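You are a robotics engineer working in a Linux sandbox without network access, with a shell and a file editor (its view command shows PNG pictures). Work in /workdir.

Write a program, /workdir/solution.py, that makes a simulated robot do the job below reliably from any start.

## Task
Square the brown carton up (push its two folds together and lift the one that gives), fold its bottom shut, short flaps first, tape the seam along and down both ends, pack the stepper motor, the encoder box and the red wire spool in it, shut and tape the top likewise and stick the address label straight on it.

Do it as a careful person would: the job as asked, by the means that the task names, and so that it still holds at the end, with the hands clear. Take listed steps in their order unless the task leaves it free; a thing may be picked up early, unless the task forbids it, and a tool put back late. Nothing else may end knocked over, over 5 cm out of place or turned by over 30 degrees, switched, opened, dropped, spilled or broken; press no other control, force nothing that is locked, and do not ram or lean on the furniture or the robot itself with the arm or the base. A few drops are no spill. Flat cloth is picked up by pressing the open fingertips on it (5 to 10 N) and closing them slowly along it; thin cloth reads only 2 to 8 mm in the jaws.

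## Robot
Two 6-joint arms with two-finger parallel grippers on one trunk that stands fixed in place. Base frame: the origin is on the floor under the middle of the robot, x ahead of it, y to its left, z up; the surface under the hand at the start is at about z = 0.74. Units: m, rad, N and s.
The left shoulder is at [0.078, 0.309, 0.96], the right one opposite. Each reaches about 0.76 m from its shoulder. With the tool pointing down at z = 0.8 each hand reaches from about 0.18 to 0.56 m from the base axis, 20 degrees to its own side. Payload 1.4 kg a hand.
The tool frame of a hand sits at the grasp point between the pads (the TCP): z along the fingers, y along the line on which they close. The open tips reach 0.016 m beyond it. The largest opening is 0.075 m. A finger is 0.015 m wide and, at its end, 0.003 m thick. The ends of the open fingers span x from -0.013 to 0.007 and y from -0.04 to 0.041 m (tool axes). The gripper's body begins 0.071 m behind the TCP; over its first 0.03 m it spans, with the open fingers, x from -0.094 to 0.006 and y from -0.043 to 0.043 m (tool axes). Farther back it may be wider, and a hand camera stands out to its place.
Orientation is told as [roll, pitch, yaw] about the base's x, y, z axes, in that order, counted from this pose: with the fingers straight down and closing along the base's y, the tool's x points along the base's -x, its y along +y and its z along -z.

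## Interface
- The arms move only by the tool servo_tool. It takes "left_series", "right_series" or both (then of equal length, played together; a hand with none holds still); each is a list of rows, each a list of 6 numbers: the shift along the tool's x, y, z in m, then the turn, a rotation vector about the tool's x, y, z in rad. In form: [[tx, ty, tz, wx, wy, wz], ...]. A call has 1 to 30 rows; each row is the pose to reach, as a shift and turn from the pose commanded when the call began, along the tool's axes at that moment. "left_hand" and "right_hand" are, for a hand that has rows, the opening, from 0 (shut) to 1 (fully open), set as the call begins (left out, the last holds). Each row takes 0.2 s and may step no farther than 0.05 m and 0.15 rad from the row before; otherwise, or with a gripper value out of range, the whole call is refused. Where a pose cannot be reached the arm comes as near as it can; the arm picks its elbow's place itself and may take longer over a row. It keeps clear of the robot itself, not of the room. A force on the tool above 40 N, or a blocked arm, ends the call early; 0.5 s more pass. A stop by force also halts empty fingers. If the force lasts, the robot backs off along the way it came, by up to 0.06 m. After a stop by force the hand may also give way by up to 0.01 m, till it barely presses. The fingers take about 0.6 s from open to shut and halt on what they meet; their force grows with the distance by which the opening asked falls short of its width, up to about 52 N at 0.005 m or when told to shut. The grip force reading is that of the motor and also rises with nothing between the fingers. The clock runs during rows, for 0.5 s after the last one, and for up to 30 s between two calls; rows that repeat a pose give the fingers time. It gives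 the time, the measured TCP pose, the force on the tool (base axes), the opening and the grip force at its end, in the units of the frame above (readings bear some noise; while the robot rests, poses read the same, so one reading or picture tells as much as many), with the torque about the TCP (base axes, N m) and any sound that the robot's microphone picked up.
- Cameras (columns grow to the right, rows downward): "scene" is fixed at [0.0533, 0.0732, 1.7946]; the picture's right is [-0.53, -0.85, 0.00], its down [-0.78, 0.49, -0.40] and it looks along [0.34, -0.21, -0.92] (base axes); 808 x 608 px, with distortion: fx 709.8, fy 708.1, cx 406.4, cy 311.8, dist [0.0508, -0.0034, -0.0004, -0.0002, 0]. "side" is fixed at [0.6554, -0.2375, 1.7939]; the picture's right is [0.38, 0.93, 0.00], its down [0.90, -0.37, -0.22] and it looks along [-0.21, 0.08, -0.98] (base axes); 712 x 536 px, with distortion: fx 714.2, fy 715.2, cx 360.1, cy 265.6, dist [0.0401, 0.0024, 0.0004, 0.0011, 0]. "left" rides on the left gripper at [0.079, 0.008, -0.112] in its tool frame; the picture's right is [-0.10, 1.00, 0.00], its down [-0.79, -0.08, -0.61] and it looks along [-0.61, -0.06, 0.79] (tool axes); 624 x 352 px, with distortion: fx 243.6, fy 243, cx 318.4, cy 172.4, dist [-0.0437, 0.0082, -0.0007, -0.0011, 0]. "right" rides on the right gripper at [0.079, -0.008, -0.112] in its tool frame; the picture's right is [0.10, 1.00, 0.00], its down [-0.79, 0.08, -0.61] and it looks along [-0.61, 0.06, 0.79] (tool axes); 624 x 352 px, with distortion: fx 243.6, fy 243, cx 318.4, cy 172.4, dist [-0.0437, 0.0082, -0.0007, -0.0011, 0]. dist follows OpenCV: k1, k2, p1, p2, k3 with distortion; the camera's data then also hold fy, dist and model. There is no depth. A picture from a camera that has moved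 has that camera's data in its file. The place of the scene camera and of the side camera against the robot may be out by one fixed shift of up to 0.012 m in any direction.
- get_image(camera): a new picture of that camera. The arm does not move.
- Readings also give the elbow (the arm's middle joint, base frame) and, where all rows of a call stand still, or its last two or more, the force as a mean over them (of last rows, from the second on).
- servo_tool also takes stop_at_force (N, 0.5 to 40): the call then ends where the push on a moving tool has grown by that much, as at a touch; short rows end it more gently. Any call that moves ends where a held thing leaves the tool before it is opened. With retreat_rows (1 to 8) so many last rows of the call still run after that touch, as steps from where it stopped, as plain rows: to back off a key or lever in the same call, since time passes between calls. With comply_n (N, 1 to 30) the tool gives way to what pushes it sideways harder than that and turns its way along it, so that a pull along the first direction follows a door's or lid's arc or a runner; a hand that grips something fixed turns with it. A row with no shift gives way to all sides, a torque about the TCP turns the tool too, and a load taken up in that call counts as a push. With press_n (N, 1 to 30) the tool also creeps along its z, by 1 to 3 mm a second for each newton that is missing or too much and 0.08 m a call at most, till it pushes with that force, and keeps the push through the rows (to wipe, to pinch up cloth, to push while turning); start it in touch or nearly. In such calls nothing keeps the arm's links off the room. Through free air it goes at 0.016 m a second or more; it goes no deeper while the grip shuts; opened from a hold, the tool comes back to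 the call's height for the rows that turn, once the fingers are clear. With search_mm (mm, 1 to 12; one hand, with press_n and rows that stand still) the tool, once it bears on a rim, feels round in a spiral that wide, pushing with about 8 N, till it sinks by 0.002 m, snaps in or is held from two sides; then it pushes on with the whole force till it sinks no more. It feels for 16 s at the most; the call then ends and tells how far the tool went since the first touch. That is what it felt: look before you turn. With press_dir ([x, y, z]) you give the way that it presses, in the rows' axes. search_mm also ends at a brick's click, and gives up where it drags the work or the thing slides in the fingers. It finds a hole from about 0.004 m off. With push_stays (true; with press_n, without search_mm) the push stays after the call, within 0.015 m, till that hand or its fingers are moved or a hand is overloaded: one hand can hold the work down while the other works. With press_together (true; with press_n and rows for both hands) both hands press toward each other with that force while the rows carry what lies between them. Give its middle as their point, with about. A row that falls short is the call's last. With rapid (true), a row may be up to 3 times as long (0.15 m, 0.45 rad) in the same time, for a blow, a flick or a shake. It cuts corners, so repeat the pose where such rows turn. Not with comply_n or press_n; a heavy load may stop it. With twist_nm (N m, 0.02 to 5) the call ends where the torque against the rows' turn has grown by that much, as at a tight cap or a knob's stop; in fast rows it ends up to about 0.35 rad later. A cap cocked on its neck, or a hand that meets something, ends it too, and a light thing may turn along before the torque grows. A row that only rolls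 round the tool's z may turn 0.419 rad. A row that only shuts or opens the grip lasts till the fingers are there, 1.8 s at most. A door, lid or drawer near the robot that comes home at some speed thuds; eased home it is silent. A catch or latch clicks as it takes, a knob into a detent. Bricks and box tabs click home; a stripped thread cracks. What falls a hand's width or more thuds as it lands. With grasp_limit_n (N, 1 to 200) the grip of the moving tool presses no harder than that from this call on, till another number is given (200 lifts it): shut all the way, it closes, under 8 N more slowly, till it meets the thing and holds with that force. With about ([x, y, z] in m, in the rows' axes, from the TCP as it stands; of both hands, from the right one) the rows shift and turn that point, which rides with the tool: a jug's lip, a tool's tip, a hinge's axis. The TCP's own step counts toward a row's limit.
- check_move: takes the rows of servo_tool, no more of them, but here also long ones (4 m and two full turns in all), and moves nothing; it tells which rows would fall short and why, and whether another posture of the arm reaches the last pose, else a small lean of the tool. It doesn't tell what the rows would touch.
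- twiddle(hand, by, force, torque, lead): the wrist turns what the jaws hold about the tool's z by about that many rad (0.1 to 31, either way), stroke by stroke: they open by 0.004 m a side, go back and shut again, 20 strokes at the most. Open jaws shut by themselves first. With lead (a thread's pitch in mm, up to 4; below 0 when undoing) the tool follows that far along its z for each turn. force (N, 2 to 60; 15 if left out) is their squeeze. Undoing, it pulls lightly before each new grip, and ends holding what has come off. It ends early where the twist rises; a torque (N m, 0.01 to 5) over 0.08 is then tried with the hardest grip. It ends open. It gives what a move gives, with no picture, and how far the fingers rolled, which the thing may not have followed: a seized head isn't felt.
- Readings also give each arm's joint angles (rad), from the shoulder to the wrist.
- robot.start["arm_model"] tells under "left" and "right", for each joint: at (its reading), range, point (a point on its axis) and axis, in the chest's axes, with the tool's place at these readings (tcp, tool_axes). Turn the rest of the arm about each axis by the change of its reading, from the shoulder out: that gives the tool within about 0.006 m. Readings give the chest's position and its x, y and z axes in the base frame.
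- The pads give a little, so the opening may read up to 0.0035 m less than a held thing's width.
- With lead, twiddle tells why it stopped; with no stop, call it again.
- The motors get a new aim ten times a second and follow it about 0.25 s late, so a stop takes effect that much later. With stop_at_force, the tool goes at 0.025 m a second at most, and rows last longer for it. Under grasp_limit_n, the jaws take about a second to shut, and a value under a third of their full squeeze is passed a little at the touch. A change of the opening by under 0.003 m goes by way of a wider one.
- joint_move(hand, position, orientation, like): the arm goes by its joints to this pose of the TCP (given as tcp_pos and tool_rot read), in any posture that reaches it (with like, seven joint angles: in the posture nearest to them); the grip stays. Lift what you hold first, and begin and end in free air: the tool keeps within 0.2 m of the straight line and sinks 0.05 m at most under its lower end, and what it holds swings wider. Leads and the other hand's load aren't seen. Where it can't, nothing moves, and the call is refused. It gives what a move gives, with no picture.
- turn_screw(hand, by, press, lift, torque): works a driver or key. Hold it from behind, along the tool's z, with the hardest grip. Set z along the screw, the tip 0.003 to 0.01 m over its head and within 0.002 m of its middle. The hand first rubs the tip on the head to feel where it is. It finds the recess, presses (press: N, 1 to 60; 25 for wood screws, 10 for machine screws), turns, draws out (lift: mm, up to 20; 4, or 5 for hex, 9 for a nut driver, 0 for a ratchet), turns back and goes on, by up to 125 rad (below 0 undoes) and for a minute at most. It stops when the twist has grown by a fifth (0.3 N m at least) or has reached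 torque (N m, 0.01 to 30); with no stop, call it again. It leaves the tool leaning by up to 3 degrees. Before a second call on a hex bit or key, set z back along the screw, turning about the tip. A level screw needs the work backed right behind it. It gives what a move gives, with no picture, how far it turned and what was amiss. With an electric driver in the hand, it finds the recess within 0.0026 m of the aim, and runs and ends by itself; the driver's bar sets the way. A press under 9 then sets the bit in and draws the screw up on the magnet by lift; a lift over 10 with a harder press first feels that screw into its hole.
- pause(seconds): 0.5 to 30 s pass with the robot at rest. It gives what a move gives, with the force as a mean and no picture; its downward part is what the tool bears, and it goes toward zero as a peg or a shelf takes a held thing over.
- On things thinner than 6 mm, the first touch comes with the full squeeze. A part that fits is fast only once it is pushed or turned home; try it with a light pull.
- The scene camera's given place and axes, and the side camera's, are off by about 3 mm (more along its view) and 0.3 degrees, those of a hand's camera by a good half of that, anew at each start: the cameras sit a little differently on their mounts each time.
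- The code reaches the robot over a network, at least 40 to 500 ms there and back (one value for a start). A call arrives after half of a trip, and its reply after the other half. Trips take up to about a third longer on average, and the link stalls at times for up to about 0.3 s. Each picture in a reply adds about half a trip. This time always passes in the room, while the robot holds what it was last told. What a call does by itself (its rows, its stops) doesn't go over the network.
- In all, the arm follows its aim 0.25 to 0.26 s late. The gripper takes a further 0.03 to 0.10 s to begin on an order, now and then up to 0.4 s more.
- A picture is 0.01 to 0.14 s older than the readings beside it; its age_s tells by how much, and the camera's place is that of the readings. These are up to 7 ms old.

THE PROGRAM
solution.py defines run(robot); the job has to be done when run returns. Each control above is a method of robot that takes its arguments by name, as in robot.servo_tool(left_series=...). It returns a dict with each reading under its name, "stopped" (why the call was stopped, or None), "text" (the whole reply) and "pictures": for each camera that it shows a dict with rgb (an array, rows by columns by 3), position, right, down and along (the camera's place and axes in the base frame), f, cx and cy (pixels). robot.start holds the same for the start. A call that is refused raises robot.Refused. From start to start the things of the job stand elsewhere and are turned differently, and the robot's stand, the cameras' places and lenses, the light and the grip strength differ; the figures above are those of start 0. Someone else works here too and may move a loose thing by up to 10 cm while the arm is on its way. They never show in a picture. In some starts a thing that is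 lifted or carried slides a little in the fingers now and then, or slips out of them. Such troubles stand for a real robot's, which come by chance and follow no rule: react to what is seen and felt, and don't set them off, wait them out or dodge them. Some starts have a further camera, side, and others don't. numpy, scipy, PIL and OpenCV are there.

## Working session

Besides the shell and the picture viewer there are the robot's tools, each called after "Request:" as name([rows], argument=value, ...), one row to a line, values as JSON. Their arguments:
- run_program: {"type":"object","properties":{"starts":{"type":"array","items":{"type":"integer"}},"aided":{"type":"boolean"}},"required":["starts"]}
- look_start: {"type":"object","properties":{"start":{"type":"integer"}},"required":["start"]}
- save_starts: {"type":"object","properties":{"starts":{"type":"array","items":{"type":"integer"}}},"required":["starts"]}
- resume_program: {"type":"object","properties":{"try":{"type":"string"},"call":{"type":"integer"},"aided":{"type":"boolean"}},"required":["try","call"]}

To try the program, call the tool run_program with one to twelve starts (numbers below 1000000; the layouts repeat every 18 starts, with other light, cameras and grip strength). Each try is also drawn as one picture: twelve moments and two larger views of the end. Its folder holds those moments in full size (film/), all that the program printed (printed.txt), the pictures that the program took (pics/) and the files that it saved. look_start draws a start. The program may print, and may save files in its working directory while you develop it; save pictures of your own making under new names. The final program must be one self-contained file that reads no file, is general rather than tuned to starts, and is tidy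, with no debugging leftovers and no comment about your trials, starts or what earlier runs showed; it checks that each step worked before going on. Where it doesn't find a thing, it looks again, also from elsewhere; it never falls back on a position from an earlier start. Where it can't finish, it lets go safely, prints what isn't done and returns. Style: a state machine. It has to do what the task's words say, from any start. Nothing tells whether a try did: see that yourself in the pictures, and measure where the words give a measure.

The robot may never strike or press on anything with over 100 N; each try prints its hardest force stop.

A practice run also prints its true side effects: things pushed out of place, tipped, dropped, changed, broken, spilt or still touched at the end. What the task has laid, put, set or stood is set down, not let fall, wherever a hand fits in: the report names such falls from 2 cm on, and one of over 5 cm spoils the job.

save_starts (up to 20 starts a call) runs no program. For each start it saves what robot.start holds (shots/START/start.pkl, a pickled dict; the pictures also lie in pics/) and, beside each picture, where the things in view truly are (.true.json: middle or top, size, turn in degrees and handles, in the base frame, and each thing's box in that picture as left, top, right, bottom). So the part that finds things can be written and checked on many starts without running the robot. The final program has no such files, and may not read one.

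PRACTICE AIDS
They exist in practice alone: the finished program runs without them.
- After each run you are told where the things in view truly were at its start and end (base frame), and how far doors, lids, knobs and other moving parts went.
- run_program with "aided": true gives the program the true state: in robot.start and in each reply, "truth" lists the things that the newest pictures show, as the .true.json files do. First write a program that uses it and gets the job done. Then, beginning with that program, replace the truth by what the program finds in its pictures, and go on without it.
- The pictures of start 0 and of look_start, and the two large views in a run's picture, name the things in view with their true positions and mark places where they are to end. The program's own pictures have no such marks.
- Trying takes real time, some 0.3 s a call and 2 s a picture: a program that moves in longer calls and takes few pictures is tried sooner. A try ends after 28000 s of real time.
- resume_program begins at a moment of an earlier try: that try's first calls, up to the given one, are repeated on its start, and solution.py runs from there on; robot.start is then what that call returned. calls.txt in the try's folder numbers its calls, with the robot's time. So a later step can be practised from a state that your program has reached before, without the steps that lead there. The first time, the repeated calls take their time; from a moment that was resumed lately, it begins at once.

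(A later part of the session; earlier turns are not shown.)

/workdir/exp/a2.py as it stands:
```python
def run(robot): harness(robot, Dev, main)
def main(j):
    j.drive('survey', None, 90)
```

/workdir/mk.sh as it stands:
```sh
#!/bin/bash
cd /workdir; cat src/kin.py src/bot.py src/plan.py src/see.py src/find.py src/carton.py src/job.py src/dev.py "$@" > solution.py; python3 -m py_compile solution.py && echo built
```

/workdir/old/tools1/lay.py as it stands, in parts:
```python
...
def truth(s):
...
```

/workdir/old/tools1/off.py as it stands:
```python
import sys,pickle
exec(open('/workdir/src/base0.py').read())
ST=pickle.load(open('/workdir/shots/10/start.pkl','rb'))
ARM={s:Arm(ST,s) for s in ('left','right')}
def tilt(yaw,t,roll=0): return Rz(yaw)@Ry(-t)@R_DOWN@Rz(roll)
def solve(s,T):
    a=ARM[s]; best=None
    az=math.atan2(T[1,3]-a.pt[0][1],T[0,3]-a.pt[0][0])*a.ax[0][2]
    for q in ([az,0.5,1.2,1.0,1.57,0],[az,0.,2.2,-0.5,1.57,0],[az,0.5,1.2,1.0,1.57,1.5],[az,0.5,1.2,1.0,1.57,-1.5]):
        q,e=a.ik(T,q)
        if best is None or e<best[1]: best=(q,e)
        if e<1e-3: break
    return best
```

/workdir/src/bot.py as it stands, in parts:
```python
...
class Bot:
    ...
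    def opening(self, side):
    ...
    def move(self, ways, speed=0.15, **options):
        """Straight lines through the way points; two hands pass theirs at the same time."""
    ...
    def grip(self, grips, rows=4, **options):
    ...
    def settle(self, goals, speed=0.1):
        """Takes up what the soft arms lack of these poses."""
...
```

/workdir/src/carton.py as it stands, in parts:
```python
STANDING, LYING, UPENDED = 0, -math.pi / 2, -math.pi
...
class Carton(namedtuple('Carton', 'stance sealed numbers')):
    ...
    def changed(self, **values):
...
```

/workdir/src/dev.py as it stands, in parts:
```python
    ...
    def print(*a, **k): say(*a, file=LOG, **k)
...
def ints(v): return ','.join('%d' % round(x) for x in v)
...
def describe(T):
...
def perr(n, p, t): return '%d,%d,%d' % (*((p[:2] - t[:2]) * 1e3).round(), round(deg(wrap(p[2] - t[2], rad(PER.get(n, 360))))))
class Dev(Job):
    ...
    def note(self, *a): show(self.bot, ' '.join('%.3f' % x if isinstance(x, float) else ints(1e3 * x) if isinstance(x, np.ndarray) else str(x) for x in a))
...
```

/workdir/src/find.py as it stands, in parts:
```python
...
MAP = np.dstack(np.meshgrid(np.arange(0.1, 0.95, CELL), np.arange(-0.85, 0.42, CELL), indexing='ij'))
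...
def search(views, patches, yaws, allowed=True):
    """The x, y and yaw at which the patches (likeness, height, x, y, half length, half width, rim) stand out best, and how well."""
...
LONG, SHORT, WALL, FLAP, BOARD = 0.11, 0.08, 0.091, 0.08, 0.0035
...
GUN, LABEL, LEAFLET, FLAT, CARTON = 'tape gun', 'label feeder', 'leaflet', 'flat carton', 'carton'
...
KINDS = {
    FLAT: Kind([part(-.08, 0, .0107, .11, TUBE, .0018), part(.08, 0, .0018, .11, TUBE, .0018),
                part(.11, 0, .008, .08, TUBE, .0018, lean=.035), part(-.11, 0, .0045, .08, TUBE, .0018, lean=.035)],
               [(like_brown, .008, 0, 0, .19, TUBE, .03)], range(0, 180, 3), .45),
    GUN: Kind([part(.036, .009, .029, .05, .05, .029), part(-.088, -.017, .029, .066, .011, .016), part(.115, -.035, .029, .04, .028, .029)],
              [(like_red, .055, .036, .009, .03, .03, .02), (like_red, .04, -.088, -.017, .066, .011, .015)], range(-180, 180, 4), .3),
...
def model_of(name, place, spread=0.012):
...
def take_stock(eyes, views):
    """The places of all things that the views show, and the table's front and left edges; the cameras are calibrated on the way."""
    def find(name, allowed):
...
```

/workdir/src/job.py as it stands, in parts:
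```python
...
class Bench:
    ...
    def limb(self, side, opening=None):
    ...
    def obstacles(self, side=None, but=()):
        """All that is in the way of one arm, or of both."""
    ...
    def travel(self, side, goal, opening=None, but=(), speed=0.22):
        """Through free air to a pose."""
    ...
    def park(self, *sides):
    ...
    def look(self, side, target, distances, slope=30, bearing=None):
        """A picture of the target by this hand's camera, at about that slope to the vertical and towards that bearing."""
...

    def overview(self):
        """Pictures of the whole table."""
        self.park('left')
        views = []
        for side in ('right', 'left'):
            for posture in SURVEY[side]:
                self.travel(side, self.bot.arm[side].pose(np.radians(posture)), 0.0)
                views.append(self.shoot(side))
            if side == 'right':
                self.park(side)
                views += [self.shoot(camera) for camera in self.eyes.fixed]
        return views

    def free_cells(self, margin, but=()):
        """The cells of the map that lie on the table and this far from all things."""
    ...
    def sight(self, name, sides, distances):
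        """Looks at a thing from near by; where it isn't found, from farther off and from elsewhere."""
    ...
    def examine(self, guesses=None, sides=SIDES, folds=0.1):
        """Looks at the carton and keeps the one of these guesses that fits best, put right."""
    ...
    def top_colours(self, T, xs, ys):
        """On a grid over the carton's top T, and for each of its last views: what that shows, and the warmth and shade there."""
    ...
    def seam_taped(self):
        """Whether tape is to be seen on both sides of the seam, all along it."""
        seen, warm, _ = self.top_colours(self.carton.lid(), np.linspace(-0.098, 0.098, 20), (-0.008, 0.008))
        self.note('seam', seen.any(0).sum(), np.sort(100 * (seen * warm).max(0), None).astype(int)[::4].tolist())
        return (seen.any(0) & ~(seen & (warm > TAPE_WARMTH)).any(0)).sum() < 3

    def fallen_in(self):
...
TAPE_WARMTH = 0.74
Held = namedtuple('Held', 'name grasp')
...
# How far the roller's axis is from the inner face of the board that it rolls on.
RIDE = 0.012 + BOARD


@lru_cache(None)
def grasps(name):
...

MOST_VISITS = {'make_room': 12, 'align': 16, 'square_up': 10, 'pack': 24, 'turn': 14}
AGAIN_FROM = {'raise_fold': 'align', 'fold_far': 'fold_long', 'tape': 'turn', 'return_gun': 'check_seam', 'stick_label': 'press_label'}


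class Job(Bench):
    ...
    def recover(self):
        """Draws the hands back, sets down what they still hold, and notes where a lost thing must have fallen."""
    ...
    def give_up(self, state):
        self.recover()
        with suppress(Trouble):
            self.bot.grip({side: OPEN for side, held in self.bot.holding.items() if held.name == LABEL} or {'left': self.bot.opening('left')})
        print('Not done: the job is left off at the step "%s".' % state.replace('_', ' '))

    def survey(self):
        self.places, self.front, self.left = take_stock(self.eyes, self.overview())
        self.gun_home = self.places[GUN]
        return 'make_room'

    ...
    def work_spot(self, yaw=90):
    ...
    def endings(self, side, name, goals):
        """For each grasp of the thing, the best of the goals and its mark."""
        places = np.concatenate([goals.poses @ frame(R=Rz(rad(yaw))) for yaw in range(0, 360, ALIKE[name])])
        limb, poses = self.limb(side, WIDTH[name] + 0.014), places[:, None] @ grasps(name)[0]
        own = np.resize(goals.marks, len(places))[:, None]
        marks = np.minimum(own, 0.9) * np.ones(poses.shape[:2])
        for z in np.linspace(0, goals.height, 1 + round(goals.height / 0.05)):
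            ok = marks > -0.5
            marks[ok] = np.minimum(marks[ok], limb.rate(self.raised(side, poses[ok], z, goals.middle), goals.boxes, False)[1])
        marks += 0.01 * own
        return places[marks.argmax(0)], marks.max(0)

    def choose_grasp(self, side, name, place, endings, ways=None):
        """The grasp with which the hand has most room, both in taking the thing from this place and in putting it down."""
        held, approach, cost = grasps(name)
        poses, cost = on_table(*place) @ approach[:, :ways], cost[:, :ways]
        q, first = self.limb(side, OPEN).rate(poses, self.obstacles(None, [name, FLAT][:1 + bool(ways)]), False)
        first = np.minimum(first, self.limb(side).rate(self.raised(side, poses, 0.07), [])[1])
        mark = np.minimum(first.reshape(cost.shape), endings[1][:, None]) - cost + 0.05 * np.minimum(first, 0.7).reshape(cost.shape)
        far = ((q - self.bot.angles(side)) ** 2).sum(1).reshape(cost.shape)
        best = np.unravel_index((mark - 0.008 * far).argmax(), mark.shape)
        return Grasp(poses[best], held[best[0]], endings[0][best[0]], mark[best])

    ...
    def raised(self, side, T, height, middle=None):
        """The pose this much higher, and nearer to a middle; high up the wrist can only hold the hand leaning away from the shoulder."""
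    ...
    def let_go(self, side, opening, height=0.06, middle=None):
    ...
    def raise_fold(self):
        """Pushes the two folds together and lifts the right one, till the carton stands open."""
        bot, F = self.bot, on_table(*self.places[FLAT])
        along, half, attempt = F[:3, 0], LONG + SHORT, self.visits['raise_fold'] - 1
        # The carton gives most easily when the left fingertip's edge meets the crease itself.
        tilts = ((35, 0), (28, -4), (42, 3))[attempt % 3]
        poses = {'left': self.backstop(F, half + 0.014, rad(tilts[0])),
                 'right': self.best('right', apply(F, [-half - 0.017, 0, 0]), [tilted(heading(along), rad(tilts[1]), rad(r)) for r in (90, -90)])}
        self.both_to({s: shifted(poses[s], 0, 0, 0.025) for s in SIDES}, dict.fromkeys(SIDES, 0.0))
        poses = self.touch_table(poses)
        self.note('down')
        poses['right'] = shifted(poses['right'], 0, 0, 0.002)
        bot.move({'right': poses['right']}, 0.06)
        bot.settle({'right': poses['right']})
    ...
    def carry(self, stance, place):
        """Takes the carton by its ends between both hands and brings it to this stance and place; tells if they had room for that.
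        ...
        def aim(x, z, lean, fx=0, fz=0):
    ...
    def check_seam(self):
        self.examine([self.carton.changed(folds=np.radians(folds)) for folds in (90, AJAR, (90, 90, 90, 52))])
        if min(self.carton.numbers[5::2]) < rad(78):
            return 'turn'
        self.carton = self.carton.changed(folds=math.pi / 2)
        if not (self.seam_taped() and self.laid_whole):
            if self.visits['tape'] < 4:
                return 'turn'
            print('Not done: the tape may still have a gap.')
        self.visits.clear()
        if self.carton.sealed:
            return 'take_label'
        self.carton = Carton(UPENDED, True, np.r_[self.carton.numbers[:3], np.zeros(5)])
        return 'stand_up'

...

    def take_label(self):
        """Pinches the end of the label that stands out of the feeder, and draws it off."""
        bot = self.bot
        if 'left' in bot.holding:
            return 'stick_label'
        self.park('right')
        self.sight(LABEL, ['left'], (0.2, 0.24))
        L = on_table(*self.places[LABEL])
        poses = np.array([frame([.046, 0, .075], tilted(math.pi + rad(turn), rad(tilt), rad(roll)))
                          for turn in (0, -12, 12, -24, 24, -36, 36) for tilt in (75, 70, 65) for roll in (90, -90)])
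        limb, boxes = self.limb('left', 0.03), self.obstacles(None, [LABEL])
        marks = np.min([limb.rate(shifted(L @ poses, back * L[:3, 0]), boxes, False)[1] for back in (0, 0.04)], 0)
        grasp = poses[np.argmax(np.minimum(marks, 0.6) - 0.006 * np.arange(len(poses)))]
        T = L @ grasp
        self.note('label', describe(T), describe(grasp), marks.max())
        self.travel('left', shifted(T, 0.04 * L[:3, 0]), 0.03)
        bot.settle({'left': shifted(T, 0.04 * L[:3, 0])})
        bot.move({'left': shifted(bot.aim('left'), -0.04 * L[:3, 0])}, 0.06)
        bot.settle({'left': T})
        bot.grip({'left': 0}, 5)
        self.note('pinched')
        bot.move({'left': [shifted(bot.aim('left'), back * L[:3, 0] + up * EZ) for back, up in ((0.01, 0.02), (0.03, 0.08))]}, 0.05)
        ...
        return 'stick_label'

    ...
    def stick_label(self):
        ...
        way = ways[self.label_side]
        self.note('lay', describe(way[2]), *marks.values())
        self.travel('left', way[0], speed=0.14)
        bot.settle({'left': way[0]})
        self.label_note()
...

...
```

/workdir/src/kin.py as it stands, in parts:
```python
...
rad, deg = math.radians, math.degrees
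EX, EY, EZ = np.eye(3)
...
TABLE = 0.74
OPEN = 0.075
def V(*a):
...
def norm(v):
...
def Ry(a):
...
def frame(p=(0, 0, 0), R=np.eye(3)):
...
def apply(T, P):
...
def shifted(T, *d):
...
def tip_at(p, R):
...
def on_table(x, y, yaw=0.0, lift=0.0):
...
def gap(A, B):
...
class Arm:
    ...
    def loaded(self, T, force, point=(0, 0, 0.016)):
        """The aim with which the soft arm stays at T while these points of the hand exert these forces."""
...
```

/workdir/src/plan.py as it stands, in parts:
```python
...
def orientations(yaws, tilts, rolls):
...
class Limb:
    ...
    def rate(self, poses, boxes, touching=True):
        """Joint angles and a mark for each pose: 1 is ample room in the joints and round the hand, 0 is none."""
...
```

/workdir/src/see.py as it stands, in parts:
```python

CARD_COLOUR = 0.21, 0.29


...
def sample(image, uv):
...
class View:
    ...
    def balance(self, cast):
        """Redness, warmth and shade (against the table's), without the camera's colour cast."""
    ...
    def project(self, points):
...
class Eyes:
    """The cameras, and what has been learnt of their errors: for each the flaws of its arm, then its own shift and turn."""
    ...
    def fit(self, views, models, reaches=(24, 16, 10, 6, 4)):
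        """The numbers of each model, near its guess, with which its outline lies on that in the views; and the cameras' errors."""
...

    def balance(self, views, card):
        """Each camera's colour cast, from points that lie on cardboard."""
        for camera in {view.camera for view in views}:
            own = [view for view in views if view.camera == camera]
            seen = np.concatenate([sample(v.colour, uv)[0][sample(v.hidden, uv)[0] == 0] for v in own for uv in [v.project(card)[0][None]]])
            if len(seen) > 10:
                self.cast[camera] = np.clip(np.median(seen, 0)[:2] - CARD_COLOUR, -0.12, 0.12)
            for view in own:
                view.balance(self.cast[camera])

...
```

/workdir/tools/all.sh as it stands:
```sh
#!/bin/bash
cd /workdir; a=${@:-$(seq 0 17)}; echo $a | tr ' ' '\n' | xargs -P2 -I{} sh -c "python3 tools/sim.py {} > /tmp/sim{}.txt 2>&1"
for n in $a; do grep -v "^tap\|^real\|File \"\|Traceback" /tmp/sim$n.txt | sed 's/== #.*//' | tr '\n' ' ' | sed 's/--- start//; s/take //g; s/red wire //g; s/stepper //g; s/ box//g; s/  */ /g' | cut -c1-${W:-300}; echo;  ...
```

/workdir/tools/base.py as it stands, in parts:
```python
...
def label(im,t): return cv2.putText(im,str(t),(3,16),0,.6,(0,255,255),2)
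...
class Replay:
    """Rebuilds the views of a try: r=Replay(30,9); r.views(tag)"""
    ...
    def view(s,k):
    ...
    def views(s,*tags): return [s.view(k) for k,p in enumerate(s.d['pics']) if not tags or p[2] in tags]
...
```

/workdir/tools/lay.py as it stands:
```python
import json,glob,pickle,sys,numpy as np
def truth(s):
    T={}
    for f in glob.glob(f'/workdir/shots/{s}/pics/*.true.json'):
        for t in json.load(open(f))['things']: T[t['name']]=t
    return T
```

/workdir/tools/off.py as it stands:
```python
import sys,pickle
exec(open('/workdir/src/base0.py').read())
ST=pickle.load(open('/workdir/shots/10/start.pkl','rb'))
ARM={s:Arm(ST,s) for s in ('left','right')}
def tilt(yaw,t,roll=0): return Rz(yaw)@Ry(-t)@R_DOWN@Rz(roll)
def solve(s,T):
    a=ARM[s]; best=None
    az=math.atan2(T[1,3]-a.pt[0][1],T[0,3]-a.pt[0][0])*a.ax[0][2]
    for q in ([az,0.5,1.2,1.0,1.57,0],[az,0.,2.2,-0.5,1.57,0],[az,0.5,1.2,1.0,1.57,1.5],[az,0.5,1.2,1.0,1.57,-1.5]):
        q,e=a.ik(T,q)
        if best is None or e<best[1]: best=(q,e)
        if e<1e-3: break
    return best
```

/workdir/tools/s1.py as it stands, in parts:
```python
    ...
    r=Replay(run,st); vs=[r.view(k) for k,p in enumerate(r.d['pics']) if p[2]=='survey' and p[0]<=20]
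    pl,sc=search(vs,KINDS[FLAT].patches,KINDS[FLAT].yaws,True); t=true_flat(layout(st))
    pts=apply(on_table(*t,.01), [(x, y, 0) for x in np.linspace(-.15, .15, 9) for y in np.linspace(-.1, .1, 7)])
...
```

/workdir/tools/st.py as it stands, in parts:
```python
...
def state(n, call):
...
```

```bash
cd /workdir; sed -i 's/t=true_flat(layout(st))/t=pl/' tools/s1.py; python3 tools/s1.py
```

```text
15 10 0.45 0,0,0 [0.35 0.35 0.35 0.34 0.43 0.32 0.33 0.33]
7 10 0.84 0,0,0 [0.51 0.51 0.52 0.59 0.62 0.58 0.59 0.59]
8 10 0.63 0,0,0 [0.47 0.47 0.47 0.47 0.44 0.44 0.44 0.44]
9 10 0.73 0,0,0 [0.58 0.57 0.57 0.45 0.54 0.52 0.53 0.52]
11 10 0.83 0,0,0 [0.53 0.53 0.52 0.52 0.53 0.54 0.54 0.54]
12 10 0.85 0,0,0 [0.5  0.52 0.5  0.5  0.46 0.46 0.46 0.46]
13 10 0.86 0,0,0 [0.48 0.48 0.48 0.51 0.5  0.4  0.4  0.41]
14 10 0.64 0,0,0 [0.39 0.39 0.39 0.4  0.42 0.37 0.38 0.38]
16 10 0.71 0,0,0 [0.53 0.53 0.54 0.35 0.51 0.42 0.43 0.43]
17 10 0.74 0,0,0 [0.54 0.55 0.54 0.55 0.54 0.54 0.48 0.48]
0 10 0.75 0,0,0 [0.5  0.5  0.49 0.5  0.55 0.53 0.54 0.53]
1 10 0.72 0,0,0 [0.53 0.52 0.51 0.52 0.49 0.5  0.5  0.5 ]
2 10 0.80 0,0,0 [0.47 0.47 0.47 0.45 0.48 0.48 0.48]
4 10 0.61 0,0,0 [0.42 0.41 0.42 0.32 0.34 0.39 0.4  0.39]
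6 10 0.76 0,0,0 [0.45 0.45 0.44 0.46 0.53 0.44 0.44 0.44]
```

View /workdir/v/a.png

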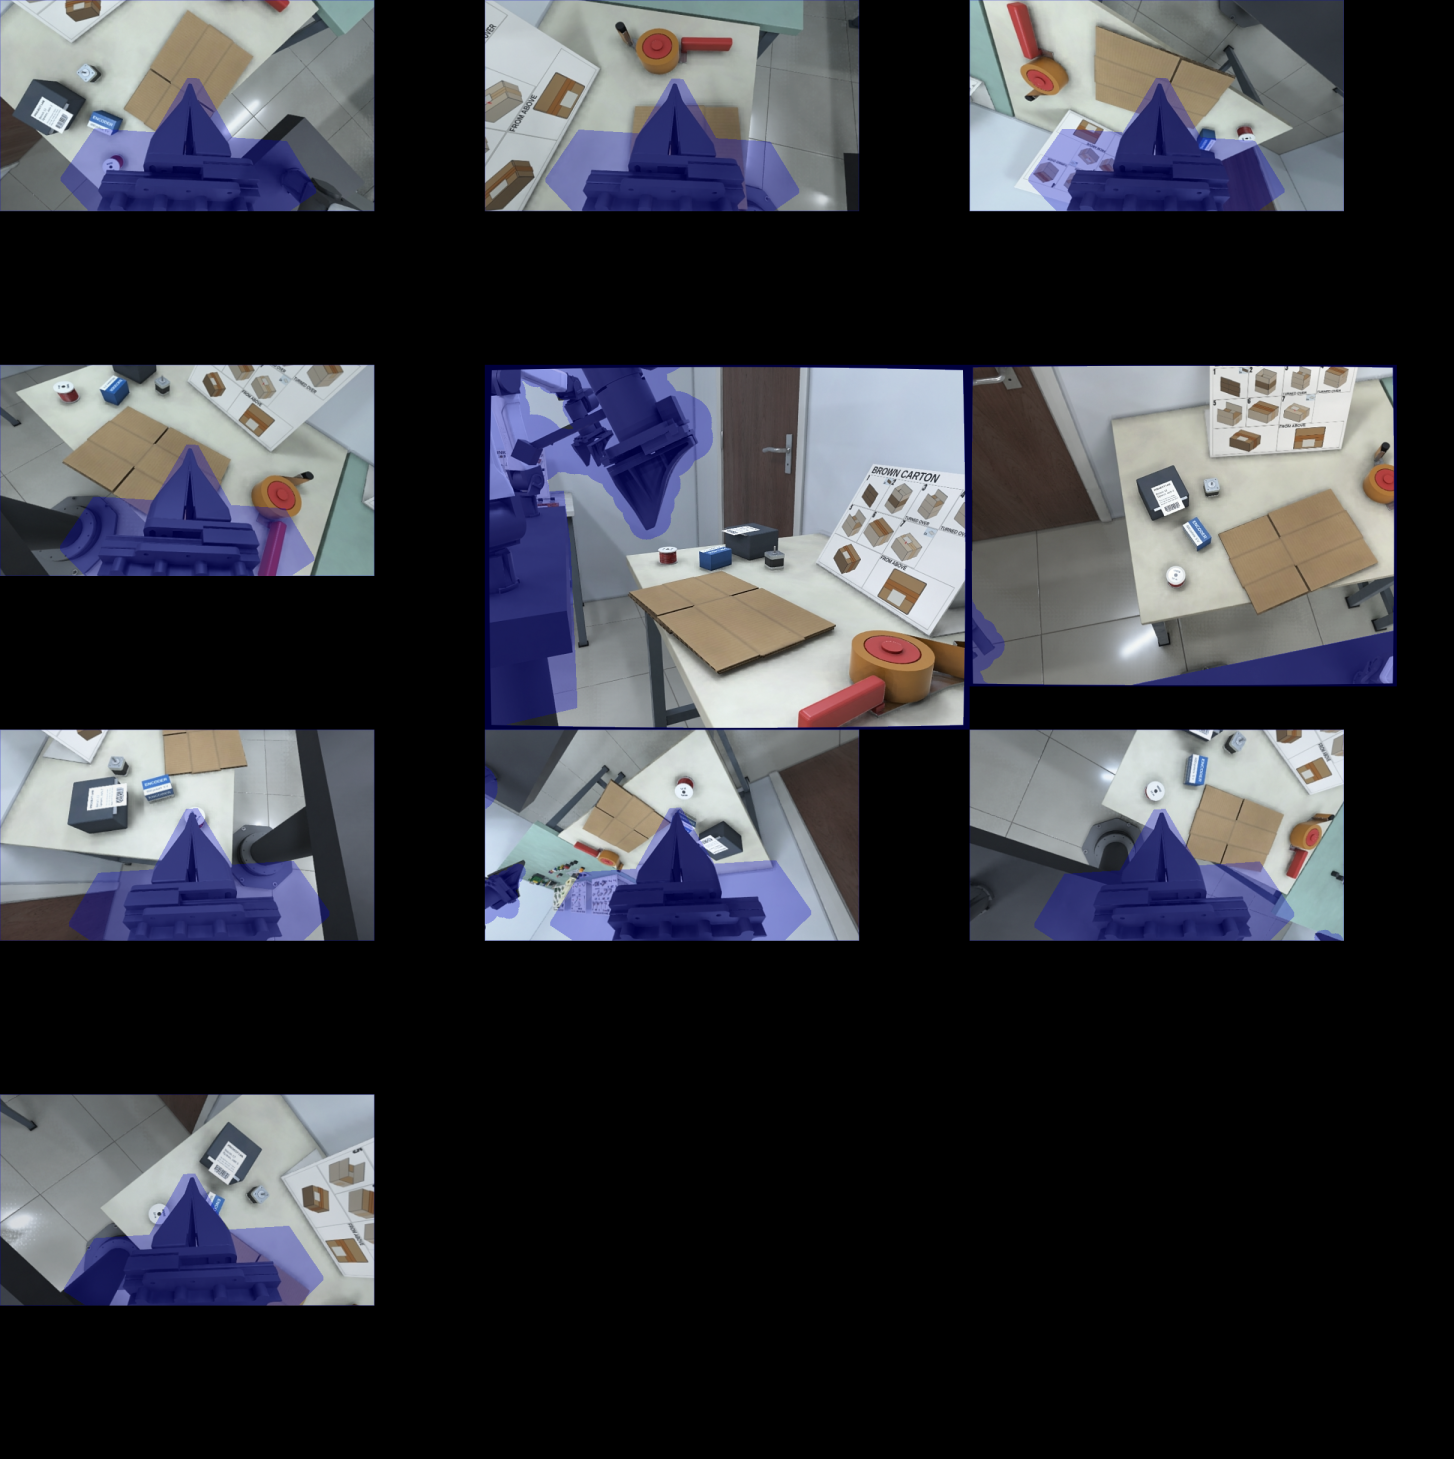

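```bash
cd /workdir; cat > tools/s2.py <<'EOF'
exec(open('/workdir/tools/base.py').read())
for run,st in [(50,s) for s in (15,7,8,9,11,12,13,14,16,17)]+[(49,s) for s in (0,1,2,4,6)]+[(48,s) for s in (3,5,10)]:
    r=Replay(run,st); vs=[r.view(k) for k,p in enumerate(r.d['pics']) if p[2]=='survey' and p[0]<=22][:10]
    pl,sc=search(vs,KINDS[FLAT].patches,KINDS[FLAT].yaws,True)
    card=apply(on_table(*pl,.01), [(x, y, 0) for x in np.linspace(-.15, .15, 9) for y in np.linspace(-.1, .1, 7)]); o=''
    for cam in Eyes.CAMERAS:
        own=[v for v in vs if v.camera==cam]
        if not own: continue
        seen = np.concatenate([sample(v.colour, uv)[0][sample(v.hidden, uv)[0] == 0] for v in own for uv in [v.project(card)[0][None]]])
        if len(seen)<10: continue
        c=np.median(seen,0)[:2]-CARD_COLOUR; g=np.median(np.concatenate([v.colour[v.hidden==0] for v in own]),0)[:2]
        o+=' |%s %s d %s'%(cam[0:2],ints(100*c),ints(100*(g-c)))
    pl2,sc2=search(vs,[(like_card,)+KINDS[FLAT].patches[0][1:]],KINDS[FLAT].yaws,True)
    print(st,o,'%.2f %.2f'%(sc,sc2),perr(FLAT,pl2,pl))
EOF
python3 tools/s2.py
```

```text
15  |le -9,-8 d 5,7 |ri -10,-6 d 5,7 |sc -9,-8 d 6,7 |si -4,-2 d 4,7 0.45 0.63 0,0,0
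7  |le 3,6 d 4,5 |ri 0,1 d 3,7 |sc 3,6 d 3,6 |si 5,7 d 3,7 0.84 0.75 -5,5,0
8  |le -6,-1 d 5,6 |ri -4,0 d 5,6 |sc -3,0 d 4,5 |si -5,-2 d 3,7 0.63 0.52 0,0,0
9  |le 1,2 d 3,6 |ri 4,2 d 3,7 |sc -6,1 d 2,3 |si 3,1 d 3,5 0.73 0.61 0,0,0
11  |le 0,4 d 2,5 |ri 2,0 d 4,9 |sc -1,3 d 4,7 |si 0,4 d 3,8 0.83 0.69 0,0,0
12  |le -2,-2 d 4,6 |ri 0,0 d 3,7 |sc -3,-1 d 2,6 |si -3,0 d 3,7 0.85 0.72 0,0,0
13  |le -7,-2 d 4,6 |ri -3,1 d 3,7 |sc -2,4 d 3,7 |si -3,2 d 3,7 0.86 0.76 -5,0,-3
14  |le -9,-4 d 4,5 |ri -7,-4 d 3,7 |sc -7,-3 d 4,8 |si -5,-3 d 3,8 0.64 0.66 0,0,0
16  |le -4,-3 d 4,5 |ri 3,0 d 3,6 |sc -9,-6 d 3,7 |si 2,-1 d 3,5 0.71 0.66 0,0,0
17  |le -2,0 d 5,6 |ri 0,5 d 4,7 |sc 1,2 d 3,4 |si 2,2 d 3,8 0.74 0.60 0,0,0
0  |le 1,3 d 4,6 |ri 0,-1 d 3,8 |sc -1,1 d 2,7 |si 3,2 d 3,8 0.75 0.63 0,5,0
1  |le -1,1 d 3,6 |ri 1,1 d 3,9 |sc 0,2 d 4,9 |si -1,0 d 3,8 0.72 0.58 -5,5,0
2  |le -3,1 d 4,6 |ri -2,0 d 3,7 |sc -2,-3 d 3,7 0.80 0.67 -5,0,3
4  |le -5,-6 d 3,6 |ri -5,-4 d 3,7 |sc -9,-9 d 3,5 |si -7,-9 d 3,8 0.61 0.67 0,0,0
6  |le -4,-2 d 3,6 |ri -5,-1 d 3,8 |sc -3,-1 d 0,2 |si 2,1 d 3,7 0.76 0.60 0,0,0
3  |le -1,1 d 3,6 |ri -2,0 d 3,8 |sc -6,-5 d 4,8 |si -5,-5 d 4,9 0.75 0.66 0,0,0
5  |le 1,0 d 4,7 |ri -4,-3 d 5,7 |sc -5,-1 d 2,4 |si -4,-3 d 5,6 0.80 0.65 0,0,0
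10  |le -3,1 d 3,6 |ri -2,0 d 3,8 |sc -2,0 d 3,5 |si 4,5 d 3,7 0.85 0.69 0,0,0
```

```bash
cd /workdir; cp src/job.py old/job_050.py; cp src/see.py old/see_050.py; cp src/find.py old/find_050.py; python3 - <<'EOF'
import re
def sub(f, a, b, n=1):
    s=open(f).read(); assert s.count(a)==n, (f, a, s.count(a)); open(f,'w').write(s.replace(a,b))
S='src/see.py'; J='src/job.py'; F='src/find.py'
sub(S,"CARD_COLOUR = 0.21, 0.29\n","# Logarithms of red over green and of green over blue: of cardboard, and of the room on the whole.\nCARD_COLOUR, ROOM_COLOUR = (0.21, 0.29), (0.035, 0.065)\n")
sub(S,'''    def balance(self, views, card):
        """Each camera's colour cast, from points that lie on cardboard."""
        for camera in {view.camera for view in views}:
            own = [view for view in views if view.camera == camera]
            seen = np.concatenate([sample(v.colour, uv)[0][sample(v.hidden, uv)[0] == 0] for v in own for uv in [v.project(card)[0][None]]])
            if len(seen) > 10:
                self.cast[camera] = np.clip(np.median(seen, 0)[:2] - CARD_COLOUR, -0.12, 0.12)
''','''    def balance(self, views, card=None):
        """Each camera's colour cast: roughly from all that it shows, and more closely from points that lie on cardboard."""
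        for camera in {view.camera for view in views}:
            own = [view for view in views if view.camera == camera]
            self.cast[camera] = rough = np.median(np.concatenate([v.colour[v.hidden == 0] for v in own]), 0)[:2] - ROOM_COLOUR
            if card is not None:
                seen = np.concatenate([sample(v.colour, uv)[0][sample(v.hidden, uv)[0] == 0] for v in own for uv in [v.project(card)[0][None]]])
                if len(seen) > 10:
                    self.cast[camera] = np.clip(np.median(seen, 0)[:2] - CARD_COLOUR, rough - 0.06, rough + 0.06)
''')
sub(F,"        return place\n    fit = eyes.fit(views, [model_of(FLAT","        return place\n    eyes.balance(views)\n    fit = eyes.fit(views, [model_of(FLAT")
sub(F,"range(0, 180, 3), .45)","range(0, 180, 3), .35)")
sub(J,'''    def overview(self):
        """Pictures of the whole table."""''','''    def overview(self, turn):
        """Pictures of the whole table, with the arms turned by so many degrees from their usual postures."""''')
sub(J,"self.bot.arm[side].pose(np.radians(posture)), 0.0)","self.bot.arm[side].pose(np.radians(posture + V(turn, 0, 0, 0, 0, 0))), 0.0)")
sub(J,"take_stock(self.eyes, self.overview())","take_stock(self.eyes, self.overview((0, 8, -8, 4, -4)[(self.visits['survey'] - 1) % 5]))")
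sub(J,'''        """Whether tape is to be seen on both sides of the seam, all along it."""
        seen, warm, _ = self.top_colours(self.carton.lid(), np.linspace(-0.098, 0.098, 20), (-0.008, 0.008))
        self.note('seam', seen.any(0).sum(), np.sort(100 * (seen * warm).max(0), None).astype(int)[::4].tolist())
        return (seen.any(0) & ~(seen & (warm > TAPE_WARMTH)).any(0)).sum() < 3
''','''        """Whether tape is to be seen on both sides of the seam, all along it; what glints in one view may show in another."""
        lid = self.carton.lid()
        for bearing in (None, 0, -120):
            if bearing is not None:
                self.views.append(self.look('left', lid[:3, 3], (.27, .31), 30, rad(bearing)))
            seen, warm, _ = self.top_colours(lid, np.linspace(-0.098, 0.098, 20), (-0.008, 0.008))
            self.note('seam', seen.any(0).sum(), np.sort(100 * (seen * warm).max(0), None).astype(int)[::4].tolist())
            if (seen.any(0) & ~(seen & (warm > TAPE_WARMTH)).any(0)).sum() < 3:
                return True
        return False
''')
sub(J,'''        if min(self.carton.numbers[5::2]) < rad(78):
            return 'turn'
        self.carton = self.carton.changed(folds=math.pi / 2)
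        if not (self.seam_taped() and self.laid_whole):
            if self.visits['tape'] < 4:
                return 'turn'
            print('Not done: the tape may still have a gap.')
''','''        if not (self.laid_whole and self.seam_taped()):
            if self.visits['tape'] < 5 or min(self.carton.numbers[5::2]) < rad(78):
                return 'turn'
            print('Not done: the tape may still have a gap.')
        self.carton = self.carton.changed(folds=math.pi / 2)
''')
sub(J,"MOST_VISITS = {'make_room': 12, 'align': 16, 'square_up': 10, 'pack': 24, 'turn': 14}","MOST_VISITS = {'make_room': 12, 'align': 40, 'raise_fold': 16, 'square_up': 10, 'fold_long': 12, 'pack': 24, 'turn': 18}")
sub(J,"tilts = ((35, 0), (28, -4), (42, 3))[attempt % 3]","tilts = ((35, 0), (28, -4), (33, -9), (42, 3))[attempt % 4]")
sub(J,'''        q, first = self.limb(side, OPEN).rate(poses, self.obstacles(None, [name, FLAT][:1 + bool(ways)]), False)
        first = np.minimum(first, self.limb(side).rate(self.raised(side, poses, 0.07), [])[1])
''','''        limb, boxes = self.limb(side, OPEN), self.obstacles(None, [name, FLAT][:1 + bool(ways)])
        q, first = limb.rate(poses, boxes, False)
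        for z in (0.035, 0.07):
            first = np.minimum(first, limb.rate(self.raised(side, poses, z), boxes, False)[1])
''')
s=open(J).read(); a=s.index("    def take_label(self):"); b=s.index("        self.note('lay'")
s=s[:a]+'''    def label_grasp(self, carton):
        """The grasp with which the left hand has most room, both at the feeder and on this carton, and its mark."""
        L, boxes = on_table(*self.places[LABEL]), self.obstacles(None, [LABEL, CARTON]) + carton.boxes()
        taking = [self.limb('left', 0.03).rate(shifted(L @ LABEL_GRASPS, back * L[:3, 0]), boxes, False)[1] for back in (0, 0.04)]
        laying = [self.limb('left', 0).rate(label_way(carton, side, LABEL_GRASPS), boxes)[1].reshape(-1, len(LABEL_GRASPS)).min(0) for side in (-1, 1)]
        marks = np.minimum(np.min(taking, 0), np.max(laying, 0) + 0.2).clip(None, 0.6) - 0.006 * np.arange(len(LABEL_GRASPS))
        return LABEL_GRASPS[marks.argmax()], marks.max()

    def take_label(self):
        """Pinches the end of the label that stands out of the feeder, and draws it off; a carton that is in the way is moved first."""
        bot = self.bot
        if 'left' in bot.holding:
            return 'stick_label'
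        self.examine()
        self.park('right')
        self.sight(LABEL, ['left'], (0.2, 0.24))
        grasp, mark = self.label_grasp(self.carton)
        if mark < 0.25 and self.visits['take_label'] < 4:
            spots = [V(max(self.front + 0.1, self.work_spot()[0] - back), y, rad(yaw)) for back in (0.03, 0) for y in (-0.2, -0.24) for yaw in (125, 110)]
            marks = V(*[self.label_grasp(self.carton.changed(place=spot))[1] for spot in spots])
            self.note('spots', mark, marks.round(2).tolist())
            if any(self.carry(STANDING, spots[k]) for k in np.argsort(-marks, kind='stable') if marks[k] > mark + 0.15):
                return 'take_label'
        L = on_table(*self.places[LABEL])
        T = L @ grasp
        self.note('label', describe(T), describe(grasp), mark)
        self.travel('left', shifted(T, 0.04 * L[:3, 0]), 0.03)
        bot.settle({'left': shifted(T, 0.04 * L[:3, 0])})
        bot.move({'left': shifted(bot.aim('left'), -0.04 * L[:3, 0])}, 0.06)
        bot.settle({'left': T})
        bot.grip({'left': 0}, 5)
        self.note('pinched')
        bot.move({'left': [shifted(bot.aim('left'), back * L[:3, 0] + up * EZ) for back, up in ((0.01, 0.02), (0.03, 0.08))]}, 0.05)
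        bot.holding['left'] = Held(LABEL, grasp)
        return 'stick_label'

    def on_label(self, xs, boxes):
        """The poses of the right fingertips, pressing with some force, in a posture that suits these places along the label."""
        spot, Rs = label_spot(self.carton, self.label_side), orientations(range(0, 151, 15), (20, 35, 50), (0,))
        marks = np.min([self.limb('right', 0).rate(tip_at(apply(spot, [x, 0, 0.003]), Rs), boxes)[1] for x in xs], 0)
        R = Rs[np.argmax(np.minimum(marks, 0.7) - 0.3 * Rs[:, 2, 2])]
        self.note('rub', describe(frame(R=R)), marks.max())
        return lambda x, y, z=0.0, force=0.0: self.bot.arm['right'].loaded(tip_at(apply(spot, [x, y, z + 0.003]), R), -force * EZ)

    def stick_label(self):
        """Lays the label lengthwise beside the seam, where the right fingertips pin it till the left ones are away."""
        bot, known = self.bot, self.carton
        # One camera alone measures less well than both did, but it shows if the carton has been moved.
        self.examine([known], ['right'])
        if (abs(self.carton.numbers - known.numbers)[:3] < [0.015, 0.015, rad(5)]).all():
            self.carton = known
        ways = {side: label_way(self.carton, side, bot.holding['left'].grasp) for side in (-1, 1)}
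        marks = {side: self.limb('left', 0).rate(way, self.obstacles(None, [LABEL]))[1].min() for side, way in ways.items()}
        self.label_side = max(marks, key=marks.get)
        way = ways[self.label_side]
'''+s[b:]
s=s.replace('''

MOST_VISITS =''','''

def label_spot(carton, side):
    """The label's place on the carton, on this side of the seam."""
    return carton.lid() @ frame([0.025, 0.04 * side, 0])


def label_way(carton, side, grasp):
    """The poses in which a hand with this grasp, or a stack of such, lays the label and then leaves it."""
    R = Ry(rad(-17)) @ grasp[..., :3, :3]
    return np.array([label_spot(carton, side) @ frame([x, 0, z], R) for x, z in ((.03, .07), (.035, .035), (.046, .014), (.086, .014), (.11, .075))])


MOST_VISITS =''')
s=s.replace('''RIDE = 0.012 + BOARD
''','''RIDE = 0.012 + BOARD
# Poses of the hand on the label's free end, in the feeder's frame; the plainest come first.
LABEL_GRASPS = frame([.046, 0, .075], orientations((180, 168, 192, 156, 204, 144, 216), (75, 70, 65), (90, -90)))
''')
s=s.replace('''        self.travel('left', way[0], speed=0.14)
''','''        self.park('right')
        self.travel('left', way[0], speed=0.14)
''')
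s=s.replace('''        with suppress(Trouble):
            self.bot.grip({side: OPEN for side, held in self.bot.holding.items() if held.name == LABEL} or {'left': self.bot.opening('left')})
''','''        for side in list(self.bot.holding):
            with suppress(Trouble):
                self.lay_down(side)
''')
s=s.replace('''    def survey(self):''','''    def lay_down(self, side):
        """Lets go of what a hand still holds, just above the table and clear of all else."""
        name, grasp = self.bot.holding[side]
        pose = self.bot.pose(side)
        far = np.linalg.norm(MAP - self.bot.arm[side].base[:2] - [0.35, 0], axis=-1)
        spot = MAP.reshape(-1, 2)[(far + ~self.free_cells(0.07)).argmin()]
        self.travel(side, frame(V(*spot, TABLE + (0.05 if name == LABEL else grasp[2, 3] + 0.005)), pose[:3, :3] if name == LABEL else grasp[:3, :3]))
        self.let_go(side, OPEN)
        self.park(side)

    def survey(self):''') if 0 else s
open(J,'w').write(s)
EOF
grep -n "def give_up" -A8 src/job.py
```

```text
313:    def give_up(self, state):
314-        self.recover()
315-        for side in list(self.bot.holding):
316-            with suppress(Trouble):
317-                self.lay_down(side)
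318-        print('Not done: the job is left off at the step "%s".' % state.replace('_', ' '))
319-
320-    def survey(self):
321-        self.places, self.front, self.left = take_stock(self.eyes, self.overview((0, 8, -8, 4, -4)[(self.visits['survey'] - 1) % 5]))
```

```bash
cd /workdir; python3 - <<'EOF'
def sub(f, a, b, n=1):
    s=open(f).read(); assert s.count(a)==n, (f, a, s.count(a)); open(f,'w').write(s.replace(a,b))
J='src/job.py'
sub(J,'''        self.recover()
        for side in list(self.bot.holding):
            with suppress(Trouble):
                self.lay_down(side)
''','''        """Lets go of what the hands may still hold, low over a free spot of the table, and tells what is left undone."""
        self.recover()
        for side, (name, grasp) in list(self.bot.holding.items()):
            far = np.linalg.norm(MAP - self.bot.arm[side].base[:2] - [0.35, 0], axis=-1)
            spot = MAP.reshape(-1, 2)[(far + ~self.free_cells(0.07)).argmin()]
            with suppress(Trouble):
                self.travel(side, (on_table(*spot, math.pi, -0.035) if name == LABEL else on_table(*spot, 0, 0.005)) @ grasp)
                self.let_go(side, OPEN)
''')
sub(J,'''        print('Not done: the job is left off at the step "%s".' % state.replace('_', ' '))''','''        print('Not done: the step "%s", and all that follows it.' % state.replace('_', ' '))''')
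EOF
cat tools/sim.py; time W=1500 tools/all.sh 12 7
```

```text
# kinematic stand-in for the robot: checks that a script runs
_s=open('/workdir/solution.py').read()
for _m in ('the fingertips have','the carton has slipped','the near flap is not', 'the flaps do not','the %s was not gr','the %s could not be set'): _s=_s.replace("raise Trouble('"+_m,"str('"+_m)
exec(compile(_s,'/workdir/solution.py','exec'))
import json
sys.path.insert(0,'/workdir/tools')
from lay import truth as _truth
class Sim:
    W=0
    class Refused(Exception): pass
    def __init__(s,n):
        s.start=pickle.load(open(f'/workdir/shots/{n}/start.pkl','rb')); s.start['truth']=list(_truth(n).values()); s.now=dict(s.start); s.arm={k:Arm(s.start,k) for k in SIDES}
        s.T={k:frame(s.start[k+'_tcp_pos'],Rotation.from_euler('xyz',s.start[k+'_tool_rot']).as_matrix()@R_DOWN) for k in SIDES}
        s.K={k:inv(s.T[k])@View(k,s.start['pictures'][k]).told for k in SIDES}
    def servo_tool(s,**a):
        s.now=dict(s.now); s.now['stopped']=None; s.now['text']=''
        for k in SIDES:
            if k+'_series' not in a: continue
            P=[s.T[k]]+[s.T[k]@frame(r[:3],rot(r[3:])) for r in a[k+'_series']]
            for A,B in zip(P,P[1:]):
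                d,w=gap(A,B)
                if d>.05 or w>.15: raise s.Refused('step %.3f %.3f'%(d,w))
            s.T[k]=P[-1]; q=s.arm[k].solve(P[-1])[0]; j=np.zeros(7); j[Arm.JOINTS]=q*s.arm[k].sign+[0,0,0,0,math.pi/2,0]
            s.now.update({k+'_tcp_pos':P[-1][:3,3],k+'_tool_rot':Rotation.from_matrix(P[-1][:3,:3]@R_DOWN).as_euler('xyz'),k+'_joint angles':j}); n=len(P)-1
            if k+'_hand' in a: s.now[k+'_finger_gap']=max(a[k+'_hand']*.075, Sim.W*('grasp_limit_n' in a))
        s.now['t']+=.2*n+.8; return s.now
    def get_image(s,camera):
        p=dict(s.start['pictures'][camera])
        if camera in SIDES: K=s.T[camera]@s.K[camera]; p.update(position=K[:3,3],right=K[:3,0],down=K[:3,1],along=K[:3,2])
        return dict(text='',stopped=None,pictures={camera:p})

SIM=True
_w=Arm.within
def _within(s,q):
    r=_w(s,q); f=sys._getframe(1)
    if f.f_code.co_name=='play' and abs(r-q).max()>.03:
        g=f.f_back.f_back; print('CLAMP %s:%d %.2f;'%(g.f_code.co_name,g.f_lineno,abs(r-q).max()),end=' ')
    return r
Arm.within=_within
def stock(eyes,views):
    T=layout(START); P={k:v for k,v in true_places(eyes.bot).items() if k!=CARTON}; x0,gy=X0[START%18],GY[START%18]
    P[LEAFLET]=V(x0+.41,gy+.3,0)
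    if 'carton leaflet' in T: t=T['carton leaflet']; y=rad(t['yaw']+90); P[LEAFLET]=V(*(t['centre'][:2]-.0965*level(y)[:2]),y)
    return P,x0,gy+.79
take_stock=stock
Dev.locate=lambda s,n,v:0.0
Dev.track=lambda s,*a,**k:True
Dev.shoot=lambda s,c:None
Dev.note=lambda s,*a:print(' ',*['%.2f'%x if isinstance(x,float) else x for x in a if not isinstance(x,np.ndarray)],end=';') if any(isinstance(x,str) and '(' in x for x in a) else None
if os.path.exists('/workdir/tools/simx.py'): exec(open('/workdir/tools/simx.py').read())
if __name__=='__main__':
    for n in sys.argv[1:]:
        os.chdir('/tmp'); print('--- start',n); START=int(n); run(Sim(int(n)))
 12 stage () 0.73 0.70; left spool (0 0 131) (0 0 -20) 0.74; best (-91 35 -89) 1.00; best (0 0 1) 0.86; best (-91 54 -89) 0.68; carry (-90 75 40) 0.76 (69 60 44) 0.70; left (-75 59 0) 0.70; right (64 59 0) 0.70; pins (-82 62 0)0.78 (82 62 15)0.44 (82 61 89)0.46 0.93; far (10 59 0) (10 50 0) 1.00; carry (-78 77 -30) 0.73 (74 60 45) 1.00; gun () 1.00 4; beside (-100 75 -45) 0.68 0.10 0.46; gun () 0.76 4; carry (-77 65 -36) 0.73 (68 69 112) 1.00; carry (-90 65 -60) 0.85 (83 65 143) 0.72; left (-75 32 0) 0.70; right (74 32 0) 0.70; stage () 0.79 0.82; right motor (56 32 0) (90 32 0) 0.59; right motor (90 44 0) (90 44 0) 0.77; right encoder (-39 26 152) (-80 24 180) 0.39; right spool (49 15 0) (70 15 0) 0.61; left (-75 59 0) 0.70; right (64 59 0) 0.70; pins (-81 62 0)0.78 (81 62 14)0.46 (82 61 89)0.61 1.14; far (0 59 -20) (0 50 -20) 1.00; carry (-77 65 -36) 0.94 (83 66 29) 0.66; gun () 1.00 0; beside (-100 61 -44) 1.00 0.10 0.23; gun () 0.76 4; label (-15 65 -89) (144 65 -89) -0.09; lay (-93 51 -102) 1.00 0.26; rub (75 19 0) 1.00; rub (0 19 0) 1.00; 
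 7 stage () 0.79 0.82; left motor (0 0 91) (0 0 0) 0.74; stage () 0.67 0.67; left encoder (-53 7 0) (-60 7 0) 0.74; left (-59 40 0) 1.00; right (75 19 0) 1.00; best (-90 35 -89) 1.00; best (0 0 0) 1.00; best (-66 54 89) 0.68; carry (-86 75 75) 0.90 (70 60 44) 1.00; left (-75 59 0) 0.70; right (64 59 0) 0.70; pins (-82 61 0)0.78 (81 62 14)0.44 (82 62 89)0.46 0.93; far (10 59 0) (10 50 0) 1.00; carry (-77 65 3) 0.87 (74 60 45) 1.00; gun () 1.00 8; beside (-100 75 -45) 0.68 0.10 0.46; gun () 1.00 6; carry (-77 65 -36) 0.73 (68 69 112) 1.00; carry (-90 65 -20) 0.64 (83 65 143) 0.72; left (-75 32 0) 0.70; right (74 32 0) 0.70; right motor (0 48 0) (80 48 0) 0.79; left encoder (-60 40 0) (-80 40 0) 0.56; stage () 0.61 0.58; left spool (17 32 0) (0 32 0) 0.74; right spool (70 15 0) (70 15 0) 0.61; left (-75 59 0) 0.70; right (64 59 0) 0.70; pins (-82 61 0)0.78 (82 62 14)0.46 (82 62 89)0.61 1.14; far (0 59 -20) (0 50 -20) 1.00; carry (-77 65 -36) 0.94 (83 66 29) 0.66; gun () 1.00 0; beside (-100 61 -44) 1.00 0.10 0.23; gun () 1.00 6; label (-32 65 -89) (144 65 -89) 0.12; lay (-93 51 -102) 1.00 0.26; rub (75 19 0) 1.00; rub (0 19 0) 1.00; 
real	1m29.988s
user	2m47.248s
sys	0m4.689s
```

```bash
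cd /workdir; ./mk.sh exp/a2.py; cat > tools/brief.py <<'EOF'
import sys,re
for line in sys.stdin:
    parts=[p.strip() for p in line.split(';')]; head=parts[0].split()[0] if parts[0] else ''
    out=[]
    for p in parts:
        m=re.match(r'(?:\d+ )?(left|right) (motor|encoder|spool|tape gun) .* (\S+)$',p)
        if m: out.append(m[1][0]+m[2][0].upper()+m[3]); continue
        if re.search('[a-z]: |CLAMP|Error|Not done|label \(|lay \(|TROUBLE',p): out.append(p[:110]); continue
        if p.startswith('carry') and min(map(float,re.findall(r'\) (\S+)',p)))<.3: out.append(p)
    print(head,'c%d'%sum(p.startswith('carry') for p in parts),' '.join(out))
EOF
time W=4000 tools/all.sh 12 7 13 16 15 14 0 1 2 3 | python3 tools/brief.py
```

```text
built
12 c6 lS0.74 rM0.38 rM0.77 rE0.39 rS0.61 label (-15 75 -89) (144 75 -89) 0.41 lay (-95 61 -101) 0.74 -0.40
7 c6 lM0.74 lE0.74 rM0.79 lE0.56 lS0.74 rS0.61 label (-7 65 -89) (168 65 -89) 0.16 lay (-69 48 -94) 1.00 1.00
13 c6 lM0.74 lS0.74 rM0.79 lE0.51 rS0.61 label (2 65 89) (180 65 89) 0.58 lay (-55 48 89) 1.00 1.00
16 c6 lE0.73 lM0.74 lM0.74 rM0.79 lE0.56 rS0.61 label (29 65 89) (180 65 89) 0.58 lay (-70 48 89) 0.85 1.00
15 c6 lE0.74 rM0.55 lE0.56 rS0.44 label (13 75 89) (180 75 89) 0.60 lay (-55 57 89) 1.00 1.00
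14 c5 lM0.74 lS0.74 rM0.65 rE0.58 rS0.61 label (-8 65 -89) (156 65 -89) 0.46 lay (-79 49 -98) 1.00 0.59
0 c5 lS0.74 lE0.74 rM0.79 lE0.56 rS0.61 label (-6 70 89) (180 70 89) 0.59 lay (-51 52 89) 1.00 1.00
1 c5 lS0.74 lE0.74 lM0.74 rM0.85 lE0.66 rS0.61 label (10 65 89) (-156 65 89) 0.43 lay (-27 49 98) 0.59 0.24
2 c5 lS0.74 lE0.74 rM0.69 lE0.56 rS0.61 label (-16 70 -89) (168 70 -89) 0.55 lay (-65 53 -94) 1.00 0.89
3 c5 lS0.74 rM0.79 rE0.44 rS0.61 label (-25 70 89) (180 70 89) 0.59 lay (-51 52 89) 1.00 1.00/workdir/tools/brief.py:8: SyntaxWarning: invalid escape sequence '\('
  if re.search('[a-z]: |CLAMP|Error|Not done|label \(|lay \(|TROUBLE',p): out.append(p[:110]); continue

real	7m1.896s
user	13m11.370s
sys	0m20.142s
```

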